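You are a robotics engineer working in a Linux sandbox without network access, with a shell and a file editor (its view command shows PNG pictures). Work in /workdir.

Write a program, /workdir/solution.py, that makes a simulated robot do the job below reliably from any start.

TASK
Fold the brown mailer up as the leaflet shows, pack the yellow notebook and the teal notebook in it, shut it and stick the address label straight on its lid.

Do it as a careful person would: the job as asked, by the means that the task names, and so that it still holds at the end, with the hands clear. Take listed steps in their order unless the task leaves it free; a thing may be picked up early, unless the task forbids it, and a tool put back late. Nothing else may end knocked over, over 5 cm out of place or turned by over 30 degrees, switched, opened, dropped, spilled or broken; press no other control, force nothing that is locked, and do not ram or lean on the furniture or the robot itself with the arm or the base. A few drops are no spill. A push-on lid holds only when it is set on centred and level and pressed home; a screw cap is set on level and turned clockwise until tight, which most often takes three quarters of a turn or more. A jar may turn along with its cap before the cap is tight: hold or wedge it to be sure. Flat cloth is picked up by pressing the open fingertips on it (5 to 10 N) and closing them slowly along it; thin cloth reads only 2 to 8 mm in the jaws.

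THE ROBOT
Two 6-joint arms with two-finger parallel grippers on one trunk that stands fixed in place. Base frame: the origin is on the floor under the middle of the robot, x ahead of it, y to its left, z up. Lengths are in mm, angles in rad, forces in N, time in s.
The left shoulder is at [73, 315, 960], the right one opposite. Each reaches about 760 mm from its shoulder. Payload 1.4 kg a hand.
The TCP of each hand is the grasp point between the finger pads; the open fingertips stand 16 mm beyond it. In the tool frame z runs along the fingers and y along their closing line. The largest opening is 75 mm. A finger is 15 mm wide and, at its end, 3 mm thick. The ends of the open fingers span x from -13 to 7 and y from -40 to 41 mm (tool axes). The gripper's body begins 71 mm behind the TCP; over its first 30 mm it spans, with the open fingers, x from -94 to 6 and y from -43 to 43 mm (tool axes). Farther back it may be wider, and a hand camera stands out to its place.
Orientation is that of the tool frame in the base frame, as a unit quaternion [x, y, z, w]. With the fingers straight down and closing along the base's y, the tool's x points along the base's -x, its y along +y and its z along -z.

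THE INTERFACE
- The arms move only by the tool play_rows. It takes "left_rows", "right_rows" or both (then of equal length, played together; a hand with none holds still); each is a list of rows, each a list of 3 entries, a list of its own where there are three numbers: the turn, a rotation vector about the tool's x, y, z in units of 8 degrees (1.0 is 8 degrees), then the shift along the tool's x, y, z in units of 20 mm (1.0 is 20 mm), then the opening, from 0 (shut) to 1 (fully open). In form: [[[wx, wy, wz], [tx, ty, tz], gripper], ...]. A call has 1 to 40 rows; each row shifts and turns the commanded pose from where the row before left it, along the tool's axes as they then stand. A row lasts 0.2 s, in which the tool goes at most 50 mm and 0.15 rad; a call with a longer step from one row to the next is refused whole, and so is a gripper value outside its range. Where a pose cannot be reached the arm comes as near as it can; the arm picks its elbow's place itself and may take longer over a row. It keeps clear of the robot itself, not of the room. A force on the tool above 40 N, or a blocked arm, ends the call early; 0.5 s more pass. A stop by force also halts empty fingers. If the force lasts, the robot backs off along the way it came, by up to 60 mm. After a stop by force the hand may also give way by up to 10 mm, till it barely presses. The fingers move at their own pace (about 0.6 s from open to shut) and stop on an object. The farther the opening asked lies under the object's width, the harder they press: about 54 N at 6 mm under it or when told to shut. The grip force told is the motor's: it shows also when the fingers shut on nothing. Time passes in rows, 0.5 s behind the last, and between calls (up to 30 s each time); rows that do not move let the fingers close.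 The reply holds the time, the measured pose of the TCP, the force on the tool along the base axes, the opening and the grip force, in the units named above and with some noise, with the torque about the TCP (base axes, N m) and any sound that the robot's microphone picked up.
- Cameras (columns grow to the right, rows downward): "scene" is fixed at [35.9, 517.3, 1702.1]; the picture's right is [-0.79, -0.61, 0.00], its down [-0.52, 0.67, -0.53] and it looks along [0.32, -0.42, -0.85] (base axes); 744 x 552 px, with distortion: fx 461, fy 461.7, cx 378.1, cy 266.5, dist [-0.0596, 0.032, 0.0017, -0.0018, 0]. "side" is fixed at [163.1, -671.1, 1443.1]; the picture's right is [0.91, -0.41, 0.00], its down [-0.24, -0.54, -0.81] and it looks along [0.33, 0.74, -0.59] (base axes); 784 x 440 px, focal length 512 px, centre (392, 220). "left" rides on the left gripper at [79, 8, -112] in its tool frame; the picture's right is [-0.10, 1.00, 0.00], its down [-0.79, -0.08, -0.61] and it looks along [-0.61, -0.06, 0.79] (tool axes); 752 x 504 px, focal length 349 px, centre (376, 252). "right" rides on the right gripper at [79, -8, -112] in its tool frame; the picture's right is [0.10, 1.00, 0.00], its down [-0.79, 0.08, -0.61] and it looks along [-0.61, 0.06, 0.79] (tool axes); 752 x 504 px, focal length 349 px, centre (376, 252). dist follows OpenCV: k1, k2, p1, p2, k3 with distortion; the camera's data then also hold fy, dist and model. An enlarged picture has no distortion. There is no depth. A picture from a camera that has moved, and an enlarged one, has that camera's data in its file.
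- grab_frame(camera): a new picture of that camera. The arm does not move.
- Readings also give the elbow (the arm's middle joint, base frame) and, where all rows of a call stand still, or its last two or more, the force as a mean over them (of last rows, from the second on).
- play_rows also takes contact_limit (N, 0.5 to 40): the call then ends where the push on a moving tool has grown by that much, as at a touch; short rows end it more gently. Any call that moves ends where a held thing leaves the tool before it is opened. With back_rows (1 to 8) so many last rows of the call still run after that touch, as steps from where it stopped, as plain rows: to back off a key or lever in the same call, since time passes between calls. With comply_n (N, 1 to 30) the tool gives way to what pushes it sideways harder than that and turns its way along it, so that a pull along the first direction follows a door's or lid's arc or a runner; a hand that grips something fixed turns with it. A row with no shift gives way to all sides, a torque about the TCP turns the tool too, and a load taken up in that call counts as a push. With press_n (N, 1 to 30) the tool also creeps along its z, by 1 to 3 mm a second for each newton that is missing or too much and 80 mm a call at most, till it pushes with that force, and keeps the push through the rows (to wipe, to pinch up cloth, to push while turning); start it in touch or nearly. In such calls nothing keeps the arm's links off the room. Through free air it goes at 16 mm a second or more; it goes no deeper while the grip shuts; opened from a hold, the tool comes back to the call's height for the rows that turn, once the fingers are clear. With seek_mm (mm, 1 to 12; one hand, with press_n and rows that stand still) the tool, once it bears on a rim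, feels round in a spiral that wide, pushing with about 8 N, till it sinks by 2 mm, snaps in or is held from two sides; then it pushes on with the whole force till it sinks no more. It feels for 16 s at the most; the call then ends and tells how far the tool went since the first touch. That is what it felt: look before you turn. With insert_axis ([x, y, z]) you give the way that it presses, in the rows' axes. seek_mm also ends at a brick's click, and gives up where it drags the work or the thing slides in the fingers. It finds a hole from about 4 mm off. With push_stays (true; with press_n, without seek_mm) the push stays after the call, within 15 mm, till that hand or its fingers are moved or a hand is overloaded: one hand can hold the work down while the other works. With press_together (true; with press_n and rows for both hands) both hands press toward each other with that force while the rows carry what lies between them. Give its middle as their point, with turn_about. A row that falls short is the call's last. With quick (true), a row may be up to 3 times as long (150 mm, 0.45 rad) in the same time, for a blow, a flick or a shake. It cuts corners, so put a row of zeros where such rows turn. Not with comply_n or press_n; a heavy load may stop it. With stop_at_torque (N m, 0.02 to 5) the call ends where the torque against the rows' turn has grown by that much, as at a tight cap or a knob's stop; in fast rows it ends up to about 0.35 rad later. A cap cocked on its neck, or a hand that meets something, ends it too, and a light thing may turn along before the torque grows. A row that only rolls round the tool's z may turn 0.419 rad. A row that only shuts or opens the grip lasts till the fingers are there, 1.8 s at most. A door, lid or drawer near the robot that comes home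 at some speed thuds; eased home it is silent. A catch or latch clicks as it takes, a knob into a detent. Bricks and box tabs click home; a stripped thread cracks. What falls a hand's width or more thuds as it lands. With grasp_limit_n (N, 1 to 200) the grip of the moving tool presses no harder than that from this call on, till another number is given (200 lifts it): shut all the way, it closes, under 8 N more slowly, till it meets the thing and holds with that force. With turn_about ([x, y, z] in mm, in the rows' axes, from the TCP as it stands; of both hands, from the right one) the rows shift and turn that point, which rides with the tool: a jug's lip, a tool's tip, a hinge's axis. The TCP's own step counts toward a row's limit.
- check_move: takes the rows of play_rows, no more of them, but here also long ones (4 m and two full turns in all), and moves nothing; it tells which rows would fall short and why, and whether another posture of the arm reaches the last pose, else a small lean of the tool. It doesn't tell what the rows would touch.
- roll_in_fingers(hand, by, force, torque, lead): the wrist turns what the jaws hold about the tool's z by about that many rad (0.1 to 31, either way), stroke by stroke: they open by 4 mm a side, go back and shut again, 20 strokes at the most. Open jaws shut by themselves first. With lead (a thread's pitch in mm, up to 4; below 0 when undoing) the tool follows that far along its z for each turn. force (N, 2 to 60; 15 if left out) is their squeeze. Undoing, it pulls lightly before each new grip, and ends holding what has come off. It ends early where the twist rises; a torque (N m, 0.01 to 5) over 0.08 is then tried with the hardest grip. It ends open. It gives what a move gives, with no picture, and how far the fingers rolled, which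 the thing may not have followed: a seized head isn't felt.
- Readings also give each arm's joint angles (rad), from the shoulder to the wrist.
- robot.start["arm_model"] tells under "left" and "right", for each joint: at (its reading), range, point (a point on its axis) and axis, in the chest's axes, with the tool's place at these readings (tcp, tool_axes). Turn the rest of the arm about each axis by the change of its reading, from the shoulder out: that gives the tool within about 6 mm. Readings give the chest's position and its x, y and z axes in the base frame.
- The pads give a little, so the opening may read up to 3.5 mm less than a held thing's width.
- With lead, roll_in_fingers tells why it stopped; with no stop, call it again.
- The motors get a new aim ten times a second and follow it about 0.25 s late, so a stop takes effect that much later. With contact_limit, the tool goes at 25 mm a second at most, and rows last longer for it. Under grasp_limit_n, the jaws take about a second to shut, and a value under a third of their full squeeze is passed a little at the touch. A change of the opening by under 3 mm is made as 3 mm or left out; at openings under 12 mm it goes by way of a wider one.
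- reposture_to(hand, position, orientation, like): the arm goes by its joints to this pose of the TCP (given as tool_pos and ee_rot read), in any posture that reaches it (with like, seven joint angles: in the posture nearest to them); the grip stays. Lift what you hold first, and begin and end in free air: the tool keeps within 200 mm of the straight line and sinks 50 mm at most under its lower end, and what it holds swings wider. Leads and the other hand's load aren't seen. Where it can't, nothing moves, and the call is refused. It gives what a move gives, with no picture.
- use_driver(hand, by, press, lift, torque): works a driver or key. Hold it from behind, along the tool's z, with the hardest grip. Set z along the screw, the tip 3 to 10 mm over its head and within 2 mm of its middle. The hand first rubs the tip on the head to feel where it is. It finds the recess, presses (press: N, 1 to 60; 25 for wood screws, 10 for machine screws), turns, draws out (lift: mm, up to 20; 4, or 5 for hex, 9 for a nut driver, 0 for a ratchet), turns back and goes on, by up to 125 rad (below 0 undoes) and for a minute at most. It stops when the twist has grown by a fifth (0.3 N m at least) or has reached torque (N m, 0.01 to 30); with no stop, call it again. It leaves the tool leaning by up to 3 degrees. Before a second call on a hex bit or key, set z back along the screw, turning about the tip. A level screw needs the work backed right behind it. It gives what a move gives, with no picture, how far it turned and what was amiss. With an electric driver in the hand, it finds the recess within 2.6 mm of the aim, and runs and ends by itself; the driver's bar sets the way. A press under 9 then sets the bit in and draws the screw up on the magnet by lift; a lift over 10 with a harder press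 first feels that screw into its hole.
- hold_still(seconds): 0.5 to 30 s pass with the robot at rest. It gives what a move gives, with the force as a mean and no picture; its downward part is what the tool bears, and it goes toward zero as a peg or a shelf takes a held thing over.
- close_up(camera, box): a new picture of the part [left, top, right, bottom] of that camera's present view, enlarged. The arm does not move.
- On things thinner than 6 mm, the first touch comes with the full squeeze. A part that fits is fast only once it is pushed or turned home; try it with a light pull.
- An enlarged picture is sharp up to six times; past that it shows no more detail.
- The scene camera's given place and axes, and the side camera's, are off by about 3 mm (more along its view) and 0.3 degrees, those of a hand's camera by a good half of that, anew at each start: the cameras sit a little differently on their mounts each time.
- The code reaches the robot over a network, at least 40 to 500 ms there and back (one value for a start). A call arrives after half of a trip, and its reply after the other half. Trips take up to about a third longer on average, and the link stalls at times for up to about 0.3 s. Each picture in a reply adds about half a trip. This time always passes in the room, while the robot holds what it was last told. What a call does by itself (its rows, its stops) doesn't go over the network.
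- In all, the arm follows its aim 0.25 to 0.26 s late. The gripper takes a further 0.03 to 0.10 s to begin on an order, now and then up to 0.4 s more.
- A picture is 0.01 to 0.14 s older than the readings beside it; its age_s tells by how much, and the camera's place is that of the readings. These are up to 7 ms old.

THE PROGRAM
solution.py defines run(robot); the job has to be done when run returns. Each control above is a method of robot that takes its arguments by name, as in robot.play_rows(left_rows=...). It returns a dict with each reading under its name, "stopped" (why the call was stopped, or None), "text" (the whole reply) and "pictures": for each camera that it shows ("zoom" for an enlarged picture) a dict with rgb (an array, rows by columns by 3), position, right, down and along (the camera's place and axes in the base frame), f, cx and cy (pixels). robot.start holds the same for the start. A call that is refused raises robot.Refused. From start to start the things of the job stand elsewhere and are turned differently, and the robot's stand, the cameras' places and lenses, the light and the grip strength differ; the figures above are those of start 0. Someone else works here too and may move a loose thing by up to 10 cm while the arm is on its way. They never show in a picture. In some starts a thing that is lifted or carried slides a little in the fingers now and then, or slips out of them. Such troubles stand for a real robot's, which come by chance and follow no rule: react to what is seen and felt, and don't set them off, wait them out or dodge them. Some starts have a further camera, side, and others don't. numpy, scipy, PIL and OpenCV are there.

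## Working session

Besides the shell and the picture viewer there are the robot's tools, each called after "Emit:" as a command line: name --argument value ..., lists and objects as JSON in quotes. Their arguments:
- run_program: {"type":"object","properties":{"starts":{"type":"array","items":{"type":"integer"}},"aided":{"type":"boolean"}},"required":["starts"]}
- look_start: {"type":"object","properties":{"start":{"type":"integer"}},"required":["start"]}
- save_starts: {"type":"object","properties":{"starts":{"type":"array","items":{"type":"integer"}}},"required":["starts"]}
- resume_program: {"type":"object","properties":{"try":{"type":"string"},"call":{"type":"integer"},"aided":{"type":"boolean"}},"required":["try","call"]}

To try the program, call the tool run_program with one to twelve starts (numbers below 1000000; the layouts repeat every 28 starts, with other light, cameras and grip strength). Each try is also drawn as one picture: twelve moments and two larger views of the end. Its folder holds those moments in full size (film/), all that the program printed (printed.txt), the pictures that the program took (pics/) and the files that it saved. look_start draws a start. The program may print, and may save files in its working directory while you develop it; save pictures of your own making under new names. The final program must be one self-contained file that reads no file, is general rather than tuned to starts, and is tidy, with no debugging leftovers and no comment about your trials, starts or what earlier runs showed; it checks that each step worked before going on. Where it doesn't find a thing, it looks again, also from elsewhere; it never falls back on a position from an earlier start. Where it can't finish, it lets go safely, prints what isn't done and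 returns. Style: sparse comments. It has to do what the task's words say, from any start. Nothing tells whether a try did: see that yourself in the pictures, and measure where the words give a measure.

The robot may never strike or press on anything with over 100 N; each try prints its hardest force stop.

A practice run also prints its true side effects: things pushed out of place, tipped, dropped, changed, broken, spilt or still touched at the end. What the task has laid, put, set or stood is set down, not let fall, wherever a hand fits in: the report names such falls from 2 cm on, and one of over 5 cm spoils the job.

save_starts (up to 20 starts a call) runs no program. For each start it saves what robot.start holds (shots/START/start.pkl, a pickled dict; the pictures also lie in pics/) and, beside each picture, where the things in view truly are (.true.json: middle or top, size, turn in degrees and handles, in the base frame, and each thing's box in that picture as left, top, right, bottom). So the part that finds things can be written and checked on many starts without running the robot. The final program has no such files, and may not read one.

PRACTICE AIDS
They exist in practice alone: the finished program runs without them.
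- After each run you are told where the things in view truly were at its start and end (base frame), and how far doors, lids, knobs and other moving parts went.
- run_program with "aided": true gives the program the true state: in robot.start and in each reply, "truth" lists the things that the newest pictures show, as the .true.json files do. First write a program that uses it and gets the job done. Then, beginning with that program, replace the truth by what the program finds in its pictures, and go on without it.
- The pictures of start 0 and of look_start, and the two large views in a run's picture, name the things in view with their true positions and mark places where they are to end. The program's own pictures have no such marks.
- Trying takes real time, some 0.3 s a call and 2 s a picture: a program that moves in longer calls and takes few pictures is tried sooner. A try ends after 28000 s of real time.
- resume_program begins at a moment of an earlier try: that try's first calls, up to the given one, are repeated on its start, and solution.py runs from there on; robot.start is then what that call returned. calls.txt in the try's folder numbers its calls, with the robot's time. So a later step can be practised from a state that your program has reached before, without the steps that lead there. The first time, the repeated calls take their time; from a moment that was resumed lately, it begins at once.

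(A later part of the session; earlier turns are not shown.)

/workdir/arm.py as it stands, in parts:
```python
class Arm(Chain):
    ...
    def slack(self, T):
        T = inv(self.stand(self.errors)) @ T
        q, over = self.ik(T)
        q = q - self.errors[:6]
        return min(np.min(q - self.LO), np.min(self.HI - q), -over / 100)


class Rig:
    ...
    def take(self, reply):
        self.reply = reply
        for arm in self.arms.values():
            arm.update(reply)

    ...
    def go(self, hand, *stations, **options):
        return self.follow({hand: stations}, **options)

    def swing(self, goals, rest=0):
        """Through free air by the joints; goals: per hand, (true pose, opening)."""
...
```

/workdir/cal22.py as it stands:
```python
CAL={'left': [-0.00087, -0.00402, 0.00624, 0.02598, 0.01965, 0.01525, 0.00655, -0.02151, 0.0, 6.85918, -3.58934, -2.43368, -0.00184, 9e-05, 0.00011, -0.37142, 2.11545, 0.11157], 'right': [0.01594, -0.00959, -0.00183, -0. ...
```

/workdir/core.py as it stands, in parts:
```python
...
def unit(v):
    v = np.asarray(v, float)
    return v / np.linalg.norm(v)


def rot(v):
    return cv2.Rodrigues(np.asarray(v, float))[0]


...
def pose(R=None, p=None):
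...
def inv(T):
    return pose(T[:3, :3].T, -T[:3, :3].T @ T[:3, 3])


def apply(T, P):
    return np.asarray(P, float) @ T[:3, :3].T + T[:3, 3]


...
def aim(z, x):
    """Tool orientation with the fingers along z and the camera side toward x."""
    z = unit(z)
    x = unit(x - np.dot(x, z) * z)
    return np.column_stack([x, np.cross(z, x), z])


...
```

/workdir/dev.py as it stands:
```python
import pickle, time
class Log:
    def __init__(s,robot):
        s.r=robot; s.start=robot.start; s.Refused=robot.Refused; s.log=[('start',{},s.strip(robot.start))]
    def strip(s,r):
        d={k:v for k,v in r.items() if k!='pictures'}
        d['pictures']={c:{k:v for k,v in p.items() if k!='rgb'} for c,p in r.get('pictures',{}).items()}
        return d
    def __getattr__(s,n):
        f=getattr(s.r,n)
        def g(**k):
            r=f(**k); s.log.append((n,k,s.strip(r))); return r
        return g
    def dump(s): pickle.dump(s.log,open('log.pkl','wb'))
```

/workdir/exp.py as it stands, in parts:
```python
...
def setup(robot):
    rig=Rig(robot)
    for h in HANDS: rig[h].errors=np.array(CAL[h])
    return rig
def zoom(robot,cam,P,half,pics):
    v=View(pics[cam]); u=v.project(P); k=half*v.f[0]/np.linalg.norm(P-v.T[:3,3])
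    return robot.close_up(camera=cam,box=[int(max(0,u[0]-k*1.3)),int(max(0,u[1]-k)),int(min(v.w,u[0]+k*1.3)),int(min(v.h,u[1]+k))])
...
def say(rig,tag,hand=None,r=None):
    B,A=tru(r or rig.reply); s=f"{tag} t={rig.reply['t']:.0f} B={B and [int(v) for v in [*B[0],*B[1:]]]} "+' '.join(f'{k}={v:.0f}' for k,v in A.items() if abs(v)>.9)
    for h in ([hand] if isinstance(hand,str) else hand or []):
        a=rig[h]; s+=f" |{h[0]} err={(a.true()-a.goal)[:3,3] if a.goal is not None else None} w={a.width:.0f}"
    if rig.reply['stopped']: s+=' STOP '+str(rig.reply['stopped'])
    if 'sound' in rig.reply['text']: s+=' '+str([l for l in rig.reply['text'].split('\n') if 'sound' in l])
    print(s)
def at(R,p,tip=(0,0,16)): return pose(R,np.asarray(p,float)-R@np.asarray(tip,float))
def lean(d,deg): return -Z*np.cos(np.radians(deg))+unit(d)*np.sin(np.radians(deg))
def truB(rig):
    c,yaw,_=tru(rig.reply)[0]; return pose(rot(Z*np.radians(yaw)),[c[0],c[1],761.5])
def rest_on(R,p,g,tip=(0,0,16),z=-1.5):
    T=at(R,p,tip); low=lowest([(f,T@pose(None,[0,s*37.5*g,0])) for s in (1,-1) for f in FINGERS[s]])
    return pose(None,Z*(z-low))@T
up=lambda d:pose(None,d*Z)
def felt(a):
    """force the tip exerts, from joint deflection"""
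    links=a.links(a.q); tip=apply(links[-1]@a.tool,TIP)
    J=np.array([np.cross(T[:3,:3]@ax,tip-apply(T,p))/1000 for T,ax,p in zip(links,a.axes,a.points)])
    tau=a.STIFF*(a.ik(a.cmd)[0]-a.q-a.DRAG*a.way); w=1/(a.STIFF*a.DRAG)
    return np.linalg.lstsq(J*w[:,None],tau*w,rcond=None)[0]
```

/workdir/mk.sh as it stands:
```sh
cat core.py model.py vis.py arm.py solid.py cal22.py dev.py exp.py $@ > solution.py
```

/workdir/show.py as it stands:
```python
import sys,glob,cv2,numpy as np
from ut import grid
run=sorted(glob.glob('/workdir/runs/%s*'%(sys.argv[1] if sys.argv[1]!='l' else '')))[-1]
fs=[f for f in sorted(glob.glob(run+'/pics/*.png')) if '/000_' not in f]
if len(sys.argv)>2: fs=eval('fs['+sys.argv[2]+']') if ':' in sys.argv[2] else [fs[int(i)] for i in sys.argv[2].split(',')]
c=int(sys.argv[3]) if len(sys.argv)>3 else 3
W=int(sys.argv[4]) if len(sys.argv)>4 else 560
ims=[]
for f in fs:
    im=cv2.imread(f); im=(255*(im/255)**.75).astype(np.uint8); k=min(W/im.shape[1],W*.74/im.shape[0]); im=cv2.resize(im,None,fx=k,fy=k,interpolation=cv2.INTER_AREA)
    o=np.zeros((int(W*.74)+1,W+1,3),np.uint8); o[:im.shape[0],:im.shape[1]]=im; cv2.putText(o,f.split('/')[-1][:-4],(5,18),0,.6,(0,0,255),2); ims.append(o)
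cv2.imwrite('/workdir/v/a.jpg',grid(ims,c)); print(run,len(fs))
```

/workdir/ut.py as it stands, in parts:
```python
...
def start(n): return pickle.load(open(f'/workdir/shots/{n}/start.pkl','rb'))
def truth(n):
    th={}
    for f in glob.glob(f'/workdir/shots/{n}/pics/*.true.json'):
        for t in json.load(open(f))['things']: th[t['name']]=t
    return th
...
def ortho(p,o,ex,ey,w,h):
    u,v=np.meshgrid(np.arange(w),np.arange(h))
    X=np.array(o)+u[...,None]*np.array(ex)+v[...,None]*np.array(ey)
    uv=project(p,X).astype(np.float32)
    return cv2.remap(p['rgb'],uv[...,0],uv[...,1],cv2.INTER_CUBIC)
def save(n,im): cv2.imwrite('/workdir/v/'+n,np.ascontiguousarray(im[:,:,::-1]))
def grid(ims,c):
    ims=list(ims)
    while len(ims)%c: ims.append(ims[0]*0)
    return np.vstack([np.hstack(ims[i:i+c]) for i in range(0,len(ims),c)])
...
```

```bash
cd /workdir && python show.py l : 3 560; cat runs/010_start22/printed.txt; ls runs/010_start22 runs/010_start22/film
```

```text
/workdir/runs/010_start22 6
hold t=6 B=[450, 13, 761, -83, 0]  |l err=[-1.6  2.6 -1.4] w=75
drag t=11 B=[403, 12, 761, -81, 0]  |l err=[19.8 -0.1 -0.4] w=75
[-2.5 -0.9 -6. ]
up t=13 B=[401, 12, 762, -81, 0] 
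hold t=19 B=[401, 12, 761, -81, 0]  |l err=[-9.7  4.8 -4.9] w=0
0.6174954518058953
under t=26 B=[401, 12, 761, -81, 0]  |r err=[-11.2  -0.2  -1.7] w=75
arc -10 t=29 B=[401, 12, 761, -81, 0]  |r err=[-10.3  -0.4  -7.9] w=75
     F [0.6 3.2 0.1]
arc 0 t=31 B=[401, 12, 761, -81, 0]  |r err=[ -9.7  -1.3 -10.2] w=75
     F [0.7 1.5 2.4]
arc 10 t=32 B=[401, 12, 761, -81, 0]  |r err=[-10.1  -1.8 -11.5] w=75
     F [0.7 1.  3.1]
arc 20 t=34 B=[401, 12, 761, -81, 0]  |r err=[-5.9 -0.4 -5.9] w=75
     F [ 0.2  1.8 -0.2]
arc 30 t=36 B=[401, 12, 761, -81, 0]  |r err=[-1.2  2.2  0.2] w=75
     F [ 0.2  0.5 -0.1]
arc 45 t=38 B=[401, 12, 761, -81, 0]  |r err=[-0.8  1.1  0.1] w=75
     F [ 0.1 -0.2  0.3]
arc 60 t=40 B=[401, 12, 761, -81, 0]  |r err=[-0.7  1.4  1. ] w=75
     F [ 0.2  0.1 -0.2]
arc 30 t=42 B=[401, 12, 761, -81, 0]  |r err=[-0.5 -0.8 -0.5] w=75
     F [ 0.3  0.  -0.2]
arc 0 t=44 B=[401, 12, 761, -81, 0]  |r err=[ 0.2 -1.7  4.4] w=75
     F [ 0.1  1.5 -1.9]
arc 60 t=46 B=[401, 12, 761, -81, 0]  |r err=[-1.2  2.1  0. ] w=75
     F [ 0.1  1.3 -1. ]
arc 90 t=48 B=[401, 12, 761, -81, 0]  |r err=[-2.   0.6 -0.1] w=75
     F [ 0.1  0.8 -0.7]
arc 60 t=51 B=[401, 12, 761, -81, 0]  |r err=[-0.  -0.8 -0.4] w=75
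     F [ 0.1  0.2 -0.2]
arc 30 t=53 B=[401, 12, 761, -81, 0]  |r err=[-0.5 -0.5 -0.2] w=75
     F [ 0.2  0.4 -0.3]
arc 90 t=55 B=[401, 12, 761, -81, 0]  |r err=[-1.6  0.  -0.6] w=75
     F [ 0.3  0.6 -0.9]
arc 110 t=58 B=[401, 12, 761, -81, 0]  |r err=[-1.6  1.3 -0.2] w=75
     F [ 0.   1.2 -0.9]
arc 130 t=60 B=[401, 12, 761, -81, 0]  |r err=[-1.4  1.4  0.3] w=75
     F [ 0.   1.1 -0.7]
arc 150 t=62 B=[401, 12, 761, -81, 0]  |r err=[-2.1  0.3  0.7] w=75
     F [-0.   1.5 -1.1]
arc 110 t=65 B=[401, 12, 761, -81, 0]  |r err=[ 0.   0.5 -0.1] w=75
     F [ 0.2  0.4 -0.2]
arc 90 t=67 B=[401, 12, 761, -81, 0]  |r err=[ 0.3 -0.4 -0.1] w=75
     F [ 0.1 -0.1  0.2]
arc 60 t=69 B=[401, 12, 761, -81, 0]  |r err=[ 0.1 -1.1  0.4] w=75
     F [-0.2  0.4  0.6]
arc 30 t=71 B=[401, 12, 761, -81, 0]  |r err=[-1.  -0.7  0.5] w=75
     F [ 0.1  1.1 -0.5]
pic t=82 B=[401, 12, 761, -81, 0] 
runs/010_start22:
calls.txt
film
film.png
log.pkl
pics
printed.txt
solution.py

runs/010_start22/film:
00_0s.png
01_6s.png
02_13s.png
03_26s.png
04_32s.png
05_38s.png
06_44s.png
07_51s.png
08_58s.png
09_71s.png
10_82s.png
11_83s.png
```

View /workdir/v/a.jpg

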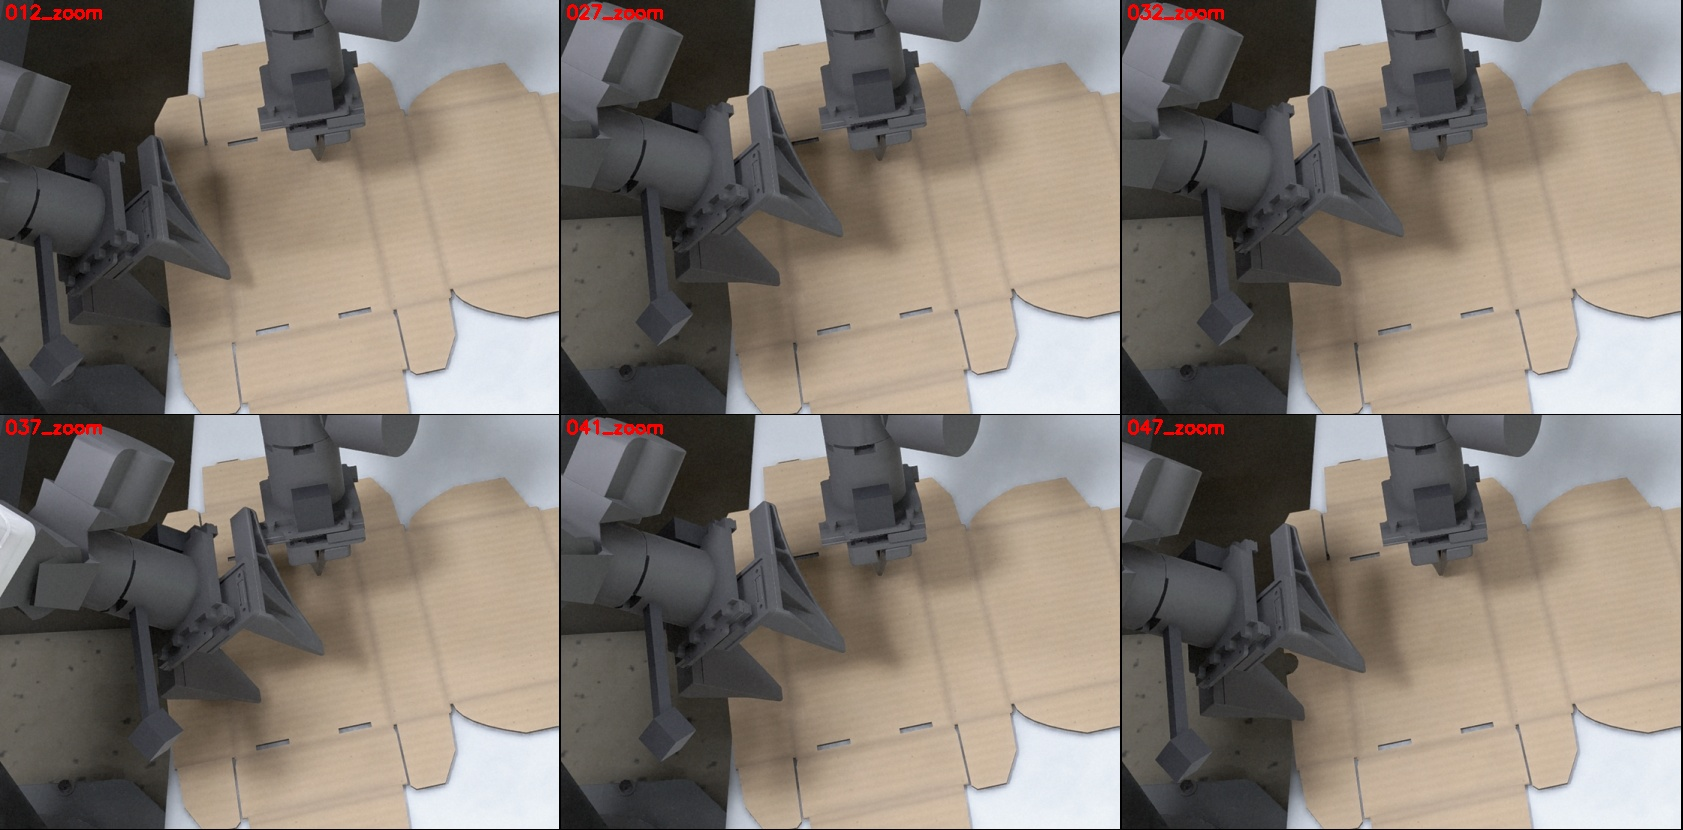

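View /workdir/start0/pics/000_scene.png

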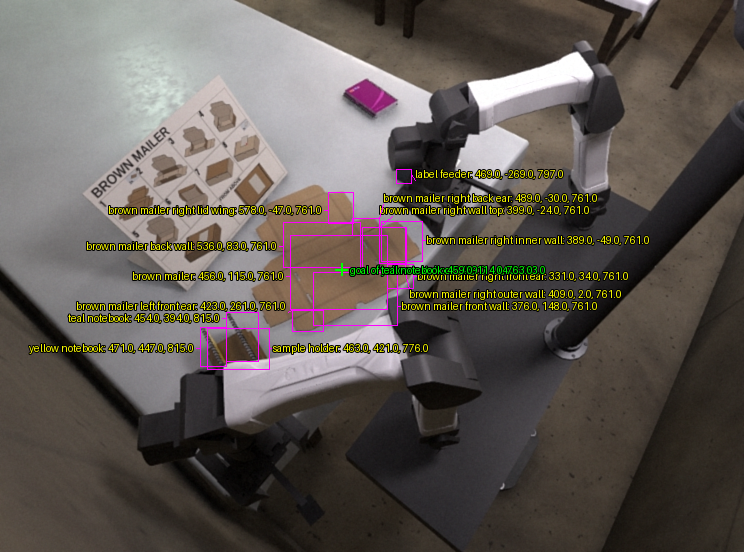

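```bash
cd /workdir && python -c "
from ut import *
th=truth(22)
for k,t in th.items():
    print({a:b for a,b in t.items() if a not in ('box',)})
" | cut -c1-420; cat runs/010_start22/calls.txt | head -20
```

```text
{'name': 'brown mailer', 'centre': [450.0, 13.0, 761.0], 'size': [196.0, 125.0, 3.0], 'yaw': -83.0, 'tilt': 0, 'foot_top_z': [760.0, 763.0]}
{'name': 'yellow notebook', 'centre': [465.0, 356.0, 815.0], 'size': [94.0, 146.0, 7.0], 'yaw': -180.0, 'tilt': 90, 'foot_top_z': [768.0, 862.0]}
{'name': 'brown mailer inside', 'top': [454.0, 14.0, 763.0], 'size': [152.0, 98.0], 'yaw': -83.0}
{'name': 'teal notebook', 'centre': [451.0, 302.0, 815.0], 'size': [94.0, 146.0, 7.0], 'yaw': -180.0, 'tilt': 90, 'foot_top_z': [768.0, 862.0]}
{'name': 'address label', 'centre': [583.0, -292.0, 835.0], 'size': [60.0, 85.0, 0.0], 'yaw': -88.0, 'tilt': 0, 'foot_top_z': [834.0, 836.0]}
{'name': 'brown mailer left front ear', 'centre': [351.0, 125.0, 761.0], 'handles': [[352.0, 148.0, 761.0]], 'moves': 'turns', 'axis': [0.99, 0.12, 0.0], 'pivot': [352.0, 97.0, 761.0], 'now': -0.0, 'shut_open': [90.0, 0.0]}
{'name': 'brown mailer left inner wall', 'centre': [429.0, 189.0, 761.0], 'handles': [[427.0, 204.0, 761.0]], 'moves': 'turns', 'axis': [0.99, 0.12, 0.0], 'pivot': [432.0, 165.0, 761.0], 'now': 0.0, 'shut_open': [90.0, 0.0]}
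{'name': 'brown mailer left wall top', 'centre': [432.0, 162.0, 761.0], 'moves': 'turns', 'axis': [0.99, 0.12, 0.0], 'pivot': [433.0, 159.0, 761.0], 'now': 0.0, 'shut_open': [90.0, 0.0]}
{'name': 'brown mailer left outer wall', 'centre': [435.0, 135.0, 761.0], 'moves': 'turns', 'axis': [0.99, 0.12, 0.0], 'pivot': [438.0, 111.0, 761.0], 'now': 0.0, 'shut_open': [90.0, 0.0]}
{'name': 'brown mailer front wall', 'centre': [364.0, 3.0, 761.0], 'moves': 'turns', 'axis': [-0.12, 0.99, 0.0], 'pivot': [388.0, 6.0, 761.0], 'now': 0.0, 'shut_open': [90.0, 0.0]}
{'name': 'brown mailer right front ear', 'centre': [379.0, -118.0, 761.0], 'handles': [[386.0, -141.0, 761.0]], 'moves': 'turns', 'axis': [-0.99, -0.12, 0.0], 'pivot': [374.0, -91.0, 761.0], 'now': -0.0, 'shut_open': [90.0, 0.0]}
{'name': 'sample holder', 'centre': [458.0, 329.0, 776.0], 'size': [104.0, 120.0, 33.0], 'yaw': -105.0, 'tilt': 0, 'foot_top_z': [760.0, 793.0]}
{'name': 'brown mailer left back ear', 'centre': [520.0, 145.0, 761.0], 'handles': [[514.0, 167.0, 761.0]], 'moves': 'turns', 'axis': [0.99, 0.12, 0.0], 'pivot': [525.0, 118.0, 761.0], 'now': 0.0, 'shut_open': [90.0, 0.0]}
{'name': 'brown mailer right outer wall', 'centre': [464.0, -108.0, 761.0], 'moves': 'turns', 'axis': [-0.99, -0.12, 0.0], 'pivot': [461.0, -84.0, 761.0], 'now': 0.0, 'shut_open': [90.0, 0.0]}
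{'name': 'brown mailer right wall top', 'centre': [467.0, -136.0, 761.0], 'moves': 'turns', 'axis': [-0.99, -0.12, 0.0], 'pivot': [467.0, -132.0, 761.0], 'now': 0.0, 'shut_open': [90.0, 0.0]}
{'name': 'brown mailer right inner wall', 'centre': [470.0, -162.0, 761.0], 'handles': [[472.0, -178.0, 761.0]], 'moves': 'turns', 'axis': [-0.99, -0.12, 0.0], 'pivot': [468.0, -139.0, 761.0], 'now': 0.0, 'shut_open': [90.0, 0.0]}
1 2.8 s play_rows
2 6.3 s play_rows
3 10.8 s play_rows
4 12.7 s play_rows
5 18.7 s play_rows
6 23.0 s play_rows
7 26.3 s play_rows
8 26.6 s close_up
9 28.7 s play_rows
10 30.6 s play_rows
11 32.5 s play_rows
12 34.3 s play_rows
13 36.2 s play_rows
14 38.1 s play_rows
15 40.0 s play_rows
16 41.9 s play_rows
17 43.8 s play_rows
18 46.4 s play_rows
19 48.3 s play_rows
20 48.7 s close_up
```

```bash
cd /workdir && python -c "
from ut import *
ims=[]
for n in range(28):
    s=start(n); th=truth(n)
    im=None
    acc=np.zeros((260,400,3)); 
    p=s['pictures']['scene']
    o=ortho(p,[880,700,760],[0,-3.5,0],[-3.5,0,0],400,230)
    o=o.copy(); cv2.putText(o,str(n),(5,18),0,.6,(255,255,0),2)
    ims.append(o)
save('all.jpg',grid(ims,4))
"
```

```text
(no output)
```

View /workdir/v/all.jpg

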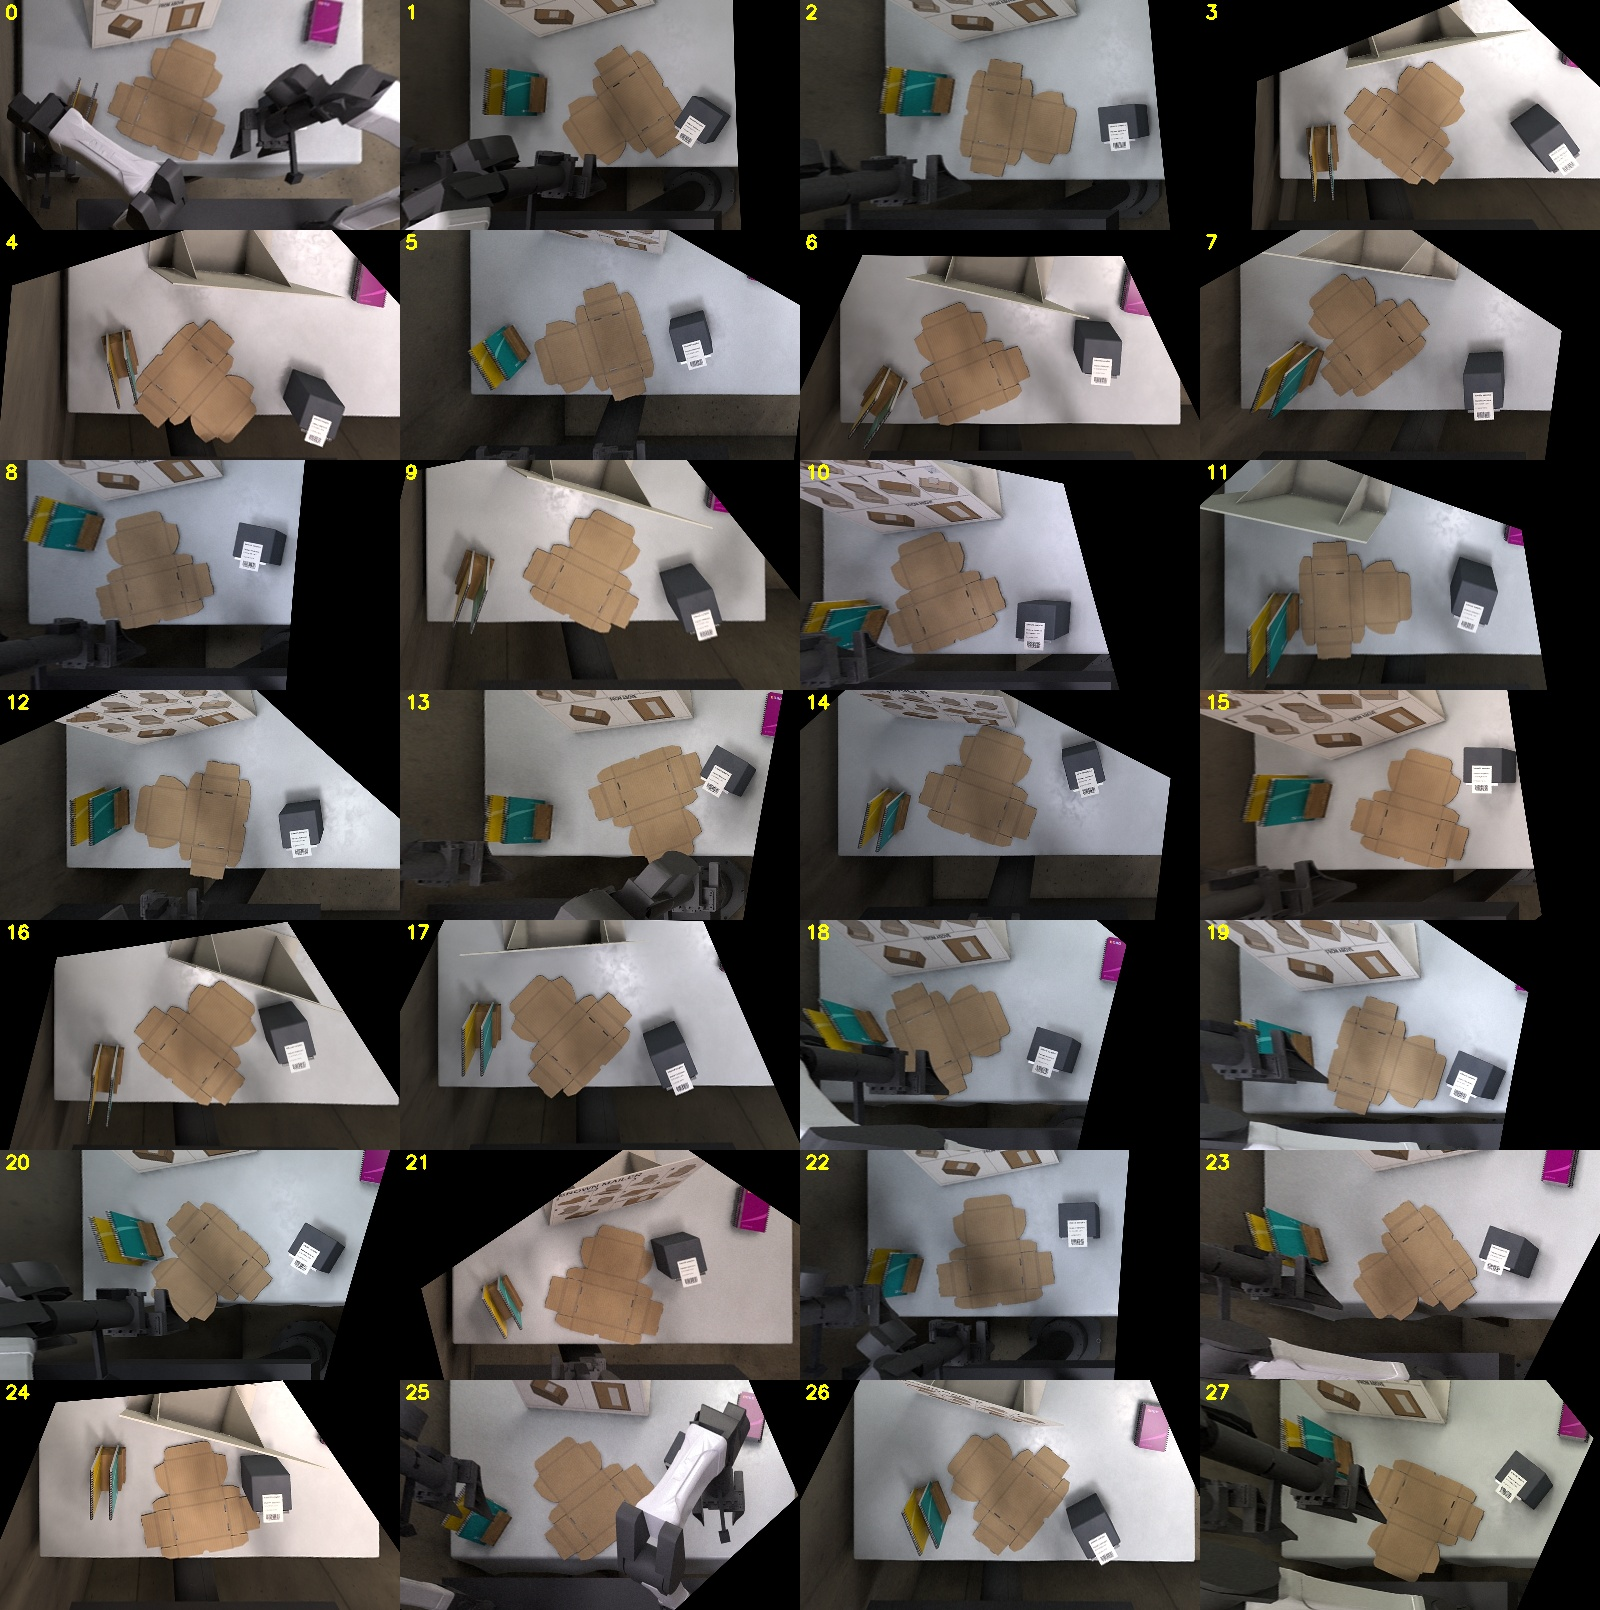

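```bash
cd /workdir && cat > e8.py <<'EOF'
def body(robot):
    rig=setup(robot); pics=robot.start['pictures']
    B=truB(rig)
    def shot():
        return zoom(robot,'scene',apply(B,[0,-10,30]),170,pics)
    RL=aim(lean(X,0),-X)
    L0=B@rest_on(RL,[0,40,0],1,z=1.5)
    rig.swing({'left':(up(80)@L0,1),'right':(pose(aim(-Z,-X),[250,-350,950]),1)})
    G=pose(rot(-Z*np.pi/2),[355,13,761.5])
    for i in range(3):
        L0=B@rest_on(RL,[0,40,0],1,z=1.5)
        rig.go('left',up(6)@L0,(L0,1,[0,0,-3]),step=12,rest=1); say(rig,'hold','left')
        L1=G@inv(B)@L0; d=unit((L1-L0)[:3,3])
        rig.go('left',(L0,1,[*(1.2*d[:2]),-3]),L1,step=15,rest=1); say(rig,'drag','left'); print(felt(rig['left']))
        rig.go('left',(up(8)@L1,1,[0,0,0]),rest=1); B=truB(rig); say(rig,'up')
        if abs(B[0,3]-355)<4: break
    RL=aim(lean(X,10),-X)
    L0=B@rest_on(RL,[-45,5,0],1,z=1.5)
    rig.go('left',up(20)@L0,up(6)@L0,(L0,1,[0,0,-10]),step=8,rest=1); say(rig,'hold','left')
    RR=aim(lean(Y,45),X); tip=(0,37.5,16); print(rig['right'].slack(B@at(RR,[55,-130,-15],tip)))
    rig.swing({'right':(B@at(RR,[55,-135,60],tip),1)})
    def arc(a,r=36): return B@at(RR,[55,-62.5-r*np.cos(np.radians(a)),r*np.sin(np.radians(a))],tip)
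    rig.go('right',B@at(RR,[55,-135,-16],tip),arc(-22,38),rest=1); say(rig,'under','right'); shot()
    cur=-22
    for a in (-10,0,10,20,30,0,45,60,30,0,60,90,60,30,90,110,90,60,130,150,110,90,60,30):
        rig.go('right',*[arc(b) for b in np.linspace(cur,a,5)[1:]],step=5,rest=1); say(rig,f'arc {a} F={B[:3,:3].T@felt(rig["right"])}','right'); cur=a
        if a in (90,150): shot()
    rig.take(robot.hold_still(seconds=10)); say(rig,'pic',None,shot())
EOF
sh mk.sh e8.py
```

```text
(no output)
```

Emit:
run_program --starts '[22]' --aided true

```text
start 22: the program ran to its end; ended at 97 s after 45 calls; force stops 0; side effects: sampler is still touched; picture: runs/011_start22/film.png
truly, at the start (base frame, mm): brown mailer middle [450.0, 13.0, 761.0], turned -83.0 degrees; yellow notebook middle [465.0, 356.0, 815.0], turned -180.0 degrees; brown mailer inside top [454.0, 14.0, 763.0], turned -83.0 degrees; teal notebook middle [451.0, 302.0, 815.0], turned -180.0 degrees; address label middle [583.0, -292.0, 835.0], turned -88.0 degrees; brown mailer left front ear middle [351.0, 125.0, 761.0], turned to -0.0 degrees (shut 90.0, open 0.0); brown mailer left inner wall middle [429.0, 189.0, 761.0], turned to 0.0 degrees (shut 90.0, open 0.0); brown mailer left wall top middle [432.0, 162.0, 761.0], turned to 0.0 degrees (shut 90.0, open 0.0); brown mailer left outer wall middle [435.0, 135.0, 761.0], turned to 0.0 degrees (shut 90.0, open 0.0); brown mailer front wall middle [364.0, 3.0, 761.0], turned to 0.0 degrees (shut 90.0, open 0.0); brown mailer right front ear middle [379.0, -118.0, 761.0], turned to -0.0 degrees (shut 90.0, open 0.0); sample holder middle [458.0, 329.0, 776.0], turned -105.0 degrees; brown mailer left back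 ear middle [520.0, 145.0, 761.0], turned to 0.0 degrees (shut 90.0, open 0.0); brown mailer right outer wall middle [464.0, -108.0, 761.0], turned to 0.0 degrees (shut 90.0, open 0.0); brown mailer right wall top middle [467.0, -136.0, 761.0], turned to 0.0 degrees (shut 90.0, open 0.0); brown mailer right inner wall middle [470.0, -162.0, 761.0], turned to 0.0 degrees (shut 90.0, open 0.0)
truly, at the end (base frame, mm): brown mailer middle [427.0, 14.0, 761.0], turned -82.0 degrees; yellow notebook middle [465.0, 356.0, 815.0], turned -180.0 degrees; brown mailer inside top [431.0, 15.0, 763.0], turned -82.0 degrees; teal notebook middle [451.0, 302.0, 815.0], turned -180.0 degrees; address label middle [583.0, -292.0, 835.0], turned -88.0 degrees; brown mailer left outer wall middle [411.0, 136.0, 762.0], turned to 0.0 degrees (shut 90.0, open 0.0); brown mailer front wall middle [341.0, 3.0, 762.0], turned to 0.0 degrees (shut 90.0, open 0.0); brown mailer back wall middle [513.0, 26.0, 761.0], turned to -0.0 degrees (shut 90.0, open 0.0); brown mailer left wall top middle [407.0, 163.0, 762.0], turned to 0.0 degrees (shut 90.0, open 0.0); brown mailer right front ear middle [358.0, -118.0, 762.0], turned to 0.0 degrees (shut 90.0, open 0.0); brown mailer left back ear middle [495.0, 147.0, 762.0], turned to 0.0 degrees (shut 90.0, open 0.0); brown mailer left front ear middle [326.0, 124.0, 762.0], turned to 0.0 degrees (shut 90.0, open 0.0); brown mailer left inner wall middle [403.0, 189.0, 762.0], turned to 0.0 degrees (shut 90.0, open 0.0); brown mailer right outer wall middle [443.0, -107.0, 762.0], turned to 0.0 degrees (shut 90.0, open 0.0); brown mailer right wall top middle [447.0, -134.0, 762.0], turned to -0.0 degrees (shut 90.0, open 0.0); brown mailer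 lid middle [597.0, 37.0, 761.0], turned to 0.0 degrees (shut 90.0, open 0.0)
truly, parts that move: brown mailer left front ear turns from 90 (shut) to 0 (open) degrees: -0 at the start, -0 to -0 on the way, 0 at the end; brown mailer left inner wall turns from 90 (shut) to 0 (open) degrees: 0 at the start, 0 to 0 on the way, 0 at the end; brown mailer left wall top turns from 90 (shut) to 0 (open) degrees: 0 at the start, 0 to 0 on the way, 0 at the end; brown mailer left outer wall turns from 90 (shut) to 0 (open) degrees: 0 at the start, 0 to 0 on the way, 0 at the end; brown mailer front wall turns from 90 (shut) to 0 (open) degrees: 0 at the start, 0 to 0 on the way, 0 at the end; brown mailer right front ear turns from 90 (shut) to 0 (open) degrees: -0 at the start, -0 to -0 on the way, 0 at the end; brown mailer left back ear turns from 90 (shut) to 0 (open) degrees: 0 at the start, 0 to 0 on the way, 0 at the end; brown mailer right outer wall turns from 90 (shut) to 0 (open) degrees: 0 at the start, 0 to 0 on the way, 0 at the end
B=[439, 11, 761, -84, 0]  |l err=[-3.3 -0.7 -1.1] w=75
drag t=22 B=[419, 11, 762, -84, 0]  |l err=[ 0.3 -1.8 -0.4] w=75
[-0.8  0.3 -4.2]
up t=23 B=[419, 11, 761, -84, 0] 
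hold t=27 B=[419, 11, 761, -84, 0]  |l err=[-5.2  1.9 -2.2] w=75
0.6951951899734792
under t=34 B=[419, 11, 761, -84, 0]  |r err=[-23.8   0.   -3.4] w=75
arc -10 F=[ 1.4 10.9 -5.9] t=37 B=[419, 11, 761, -84, 0]  |r err=[-23.1  -0.1 -11.3] w=75
arc 0 F=[ 1.4  7.3 -1.1] t=38 B=[419, 11, 761, -84, 0]  |r err=[-21.8  -0.6 -17.6] w=75
arc 10 F=[1.5 3.7 4.2] t=40 B=[419, 11, 761, -84, 0]  |r err=[-21.4  -1.3 -23. ] w=75
arc 20 F=[1.4 3.6 4.7] t=42 B=[419, 11, 761, -84, 0]  |r err=[-22.8  -3.2 -24.4] w=75
arc 30 F=[1.3 4.8 3.8] t=44 B=[419, 11, 761, -84, 0]  |r err=[-25.4  -4.  -27. ] w=75
arc 0 F=[ 0.7 10.7 -4.9] t=46 B=[419, 11, 761, -84, 0]  |r err=[-20.8  -4.4  -9.5] w=75
arc 45 F=[1.5 4.9 4.8] t=49 B=[419, 11, 761, -84, 0]  |r err=[-29.9  -4.8 -32.4] w=75
arc 60 F=[1.9 5.9 5.5] t=51 B=[419, 11, 761, -84, 0]  |r err=[-36.2  -5.8 -37.6] w=75
arc 30 F=[1.1 5.9 2.8] t=52 B=[419, 11, 761, -84, 0]  |r err=[-24.   -6.2 -23.7] w=75
arc 0 F=[ 0.6 12.8 -7.3] t=54 B=[419, 11, 761, -84, 0]  |r err=[-21.2  -5.   -5.8] w=75
arc 60 F=[1.8 5.7 6.1] t=57 B=[419, 11, 761, -84, 0]  |r err=[-36.   -5.8 -37.6] w=75
arc 90 F=[ 3.1 11.3  0. ] t=59 B=[419, 11, 761, -84, 0]  |r err=[-52.6  -7.2 -43.1] w=75
arc 60 F=[ 1.5  7.2 -4. ] t=61 B=[419, 11, 761, -84, 0]  |r err=[-20.   -5.2 -10.9] w=75
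arc 30 F=[ 0.8  4.  -3.8] t=63 B=[419, 11, 761, -84, 0]  |r err=[-6.7 -2.3 -0. ] w=75
arc 90 F=[ 1.3  9.8 -6.6] t=66 B=[427, 14, 761, -82, 0]  |r err=[-26.3  -6.3 -13.8] w=75
arc 110 F=[  2.5  16.  -13.4] t=67 B=[427, 14, 761, -82, 0]  |r err=[-38.4  -7.5 -11.6] w=74
arc 90 F=[  1.9  12.  -11.3] t=69 B=[427, 14, 761, -82, 0]  |r err=[-22.   -5.7   0.2] w=75
arc 60 F=[  1.9  12.8 -12. ] t=72 B=[427, 14, 761, -82, 0]  |r err=[-18.7  -2.3   2.4] w=75
arc 130 F=[  2.8  17.7 -17.2] t=75 B=[427, 14, 761, -82, 0]  |r err=[-31.6  -2.7   7.9] w=75
arc 150 F=[  3.3  24.1 -22.5] t=76 B=[427, 14, 761, -82, 0]  |r err=[-39.6  -3.6  17.4] w=75
arc 110 F=[  2.9  25.5 -22.9] t=79 B=[427, 14, 761, -82, 0]  |r err=[-37.1  -3.7  18. ] w=75
arc 90 F=[  2.9  26.4 -23.5] t=81 B=[427, 14, 761, -82, 0]  |r err=[-36.2  -3.3  18. ] w=75
arc 60 F=[  2.9  29.9 -26.6] t=83 B=[427, 14, 761, -82, 0]  |r err=[-36.6  -3.5  17.6] w=75
arc 30 F=[  3.3  32.1 -29. ] t=85 B=[427, 14, 761, -82, 0]  |r err=[-38.   -3.6  16.9] w=75
pic t=96 B=[427, 14, 761, -82, 0]
```

```bash
cd /workdir && head -14 runs/011_start22/printed.txt; python - <<'EOF'
import pickle,numpy as np
np.set_printoptions(precision=1,suppress=True,linewidth=200)
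L=pickle.load(open('/workdir/runs/011_start22/log.pkl','rb'))
for n,k,r in L[:11]:
    print(n,r.get('t'),r.get('left_tool_pos'),r.get('left_wrist_force'))
print(L[3][2]['text'][:1500])
EOF
```

```text
hold t=6 B=[450, 13, 762, -83, 0]  |l err=[-5.2  4.4 -0.1] w=75
drag t=9 B=[444, 10, 761, -84, 0]  |l err=[-3.3 -3.3 -3.7] w=75
[ 0.1  0.6 -4.3]
up t=10 B=[443, 11, 762, -84, 0] 
hold t=13 B=[443, 11, 762, -84, 0]  |l err=[  6.4 -10.5  15.3] w=75
drag t=15 B=[439, 10, 762, -84, 0]  |l err=[-9.2  2.3 -8.9] w=75
[ 0.2  0.2 -1.9]
up t=16 B=[439, 11, 762, -84, 0] 
hold t=19 B=[439, 11, 761, -84, 0]  |l err=[-3.3 -0.7 -1.1] w=75
drag t=22 B=[419, 11, 762, -84, 0]  |l err=[ 0.3 -1.8 -0.4] w=75
[-0.8  0.3 -4.2]
up t=23 B=[419, 11, 761, -84, 0] 
hold t=27 B=[419, 11, 761, -84, 0]  |l err=[-5.2  1.9 -2.2] w=75
0.6951951899734792
start 0.0 [343.1, 195.6, 974.9] [0.7, 0.3, -0.2]
play_rows 3.2 [486.5, 11.7, 855.4] [-5.6, 4.7, -1.4]
play_rows 5.9 [480.9, 13.7, 781.6] [-3.8, 3.5, 3.9]
play_rows 8.6 [387.2, -0.4, 778.4] [7.8, -8.1, 2.7]
play_rows 9.9 [389.7, 4.9, 784.8] [2.1, -2.1, -1.5]
play_rows 12.7 [486.9, -1.8, 797.8] [-4.4, 2.4, 7.1]
play_rows 15.2 [381.2, 5.2, 772.9] [4.9, -4.5, -0.4]
play_rows 16.4 [390.8, 4.1, 787.0] [5.0, -5.6, -3.4]
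play_rows 19.4 [473.1, 7.6, 780.7] [-9.0, 6.4, 3.6]
play_rows 21.9 [391.0, 1.1, 781.7] [3.9, -3.1, 2.8]
play_rows 23.2 [389.9, 5.3, 786.9] [4.0, -3.5, -0.2]
t: 8.6
left_tool_pos: [387.2, -0.4, 778.4]
left_ee_rot: [0.712, 0.702, -0.032, 0.013]
left_wrist_force: [7.8, -8.1, 2.7]
left_torque: [0.06, -0.12, -0.06]
left_gripper_width: 75.1
left_grasp_force: 0.1
left_joint angles: [0.789, 0.944, 0.0, 1.246, 0.925, 1.508, -0.794]
left_elbow: [224.8, 134.1, 1115.0]
right_tool_pos: [249.1, -347.6, 949.7]
right_ee_rot: [-0.015, 0.999, 0.023, -0.026]
right_wrist_force: [1.2, 0.3, 0.3]
right_torque: [-0.01, 0.03, -0.04]
right_gripper_width: 75.1
right_grasp_force: 0.0
right_joint angles: [-0.218, -0.066, 0.0, 2.021, 1.246, 1.538, -0.25]
right_elbow: [62.0, -300.0, 1222.9]
left joints allow a turn about the tool's z of: [1.222, -2.967]
chest position: [-0.1, -0.0, 960.0]
chest axes: [[1.0, 0.0, 0.0001], [0.0, 1.0, 0.0], [-0.0001, 0.0, 1.0]]
```

```bash
cd /workdir && python - <<'EOF'
import pickle,numpy as np
np.set_printoptions(precision=2,suppress=True,linewidth=200)
L=pickle.load(open('/workdir/runs/011_start22/log.pkl','rb'))
for n,k,r in L[1:11]:
    print(n,r.get('t'),r.get('left_tool_pos'),r.get('left_ee_rot'),r['left_joint angles'],len(k['left_rows']), [l for l in r['text'].split('\n') if not l.startswith(('left','right','chest','t:'))])
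for row in L[5][1]['left_rows']: print(np.array(row[0])*8,np.array(row[1])*20)
EOF
```

```text
play_rows 3.2 [486.5, 11.7, 855.4] [0.668, 0.742, -0.016, 0.059] [0.642, 1.243, 0.0, 0.354, 1.429, 1.527, -0.82] 12 []
play_rows 5.9 [480.9, 13.7, 781.6] [0.67, 0.742, -0.018, 0.017] [0.648, 1.382, 0.0, 0.374, 1.356, 1.532, -0.82] 9 []
play_rows 8.6 [387.2, -0.4, 778.4] [0.712, 0.702, -0.032, 0.013] [0.789, 0.944, 0.0, 1.246, 0.925, 1.508, -0.794] 9 []
play_rows 9.9 [389.7, 4.9, 784.8] [0.714, 0.699, -0.02, 0.016] [0.787, 0.92, 0.0, 1.267, 0.922, 1.531, -0.805] 2 []
play_rows 12.7 [486.9, -1.8, 797.8] [0.678, 0.733, -0.016, 0.047] [0.665, 1.372, 0.0, 0.323, 1.353, 1.531, -0.826] 10 []
play_rows 15.2 [381.2, 5.2, 772.9] [0.711, 0.703, -0.031, -0.001] [0.791, 0.951, 0.0, 1.26, 0.932, 1.508, -0.792] 8 []
play_rows 16.4 [390.8, 4.1, 787.0] [0.714, 0.699, -0.022, 0.017] [0.784, 0.92, 0.0, 1.258, 0.93, 1.525, -0.808] 2 []
play_rows 19.4 [473.1, 7.6, 780.7] [0.676, 0.736, -0.017, 0.015] [0.667, 1.335, 0.0, 0.469, 1.309, 1.534, -0.817] 9 []
play_rows 21.9 [391.0, 1.1, 781.7] [0.711, 0.702, -0.024, 0.02] [0.787, 0.932, 0.0, 1.257, 0.913, 1.522, -0.796] 8 []
play_rows 23.2 [389.9, 5.3, 786.9] [0.712, 0.701, -0.019, 0.015] [0.785, 0.918, 0.0, 1.264, 0.93, 1.531, -0.801] 2 []
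[ 0.11  0.18 -0.88] [ 1.15 12.14  3.55]
[-0.06  0.01 -0.75] [ 0.54 11.09  0.25]
[-0.06  0.01 -0.75] [ 0.4  11.07  0.26]
[-0.05  0.01 -0.75] [ 0.26 11.05  0.26]
[-0.05  0.01 -0.75] [ 0.14 11.02  0.27]
[-0.05  0.01 -0.75] [ 0.02 10.98  0.28]
[-0.05  0.01 -0.75] [-0.07 10.9   0.29]
[-0.05  0.01 -0.75] [ 0.03 10.61  0.34]
[ 1.    0.21 -0.04] [ 1.37 -3.32 14.57]
[0. 0. 0.] [0. 0. 0.]
```

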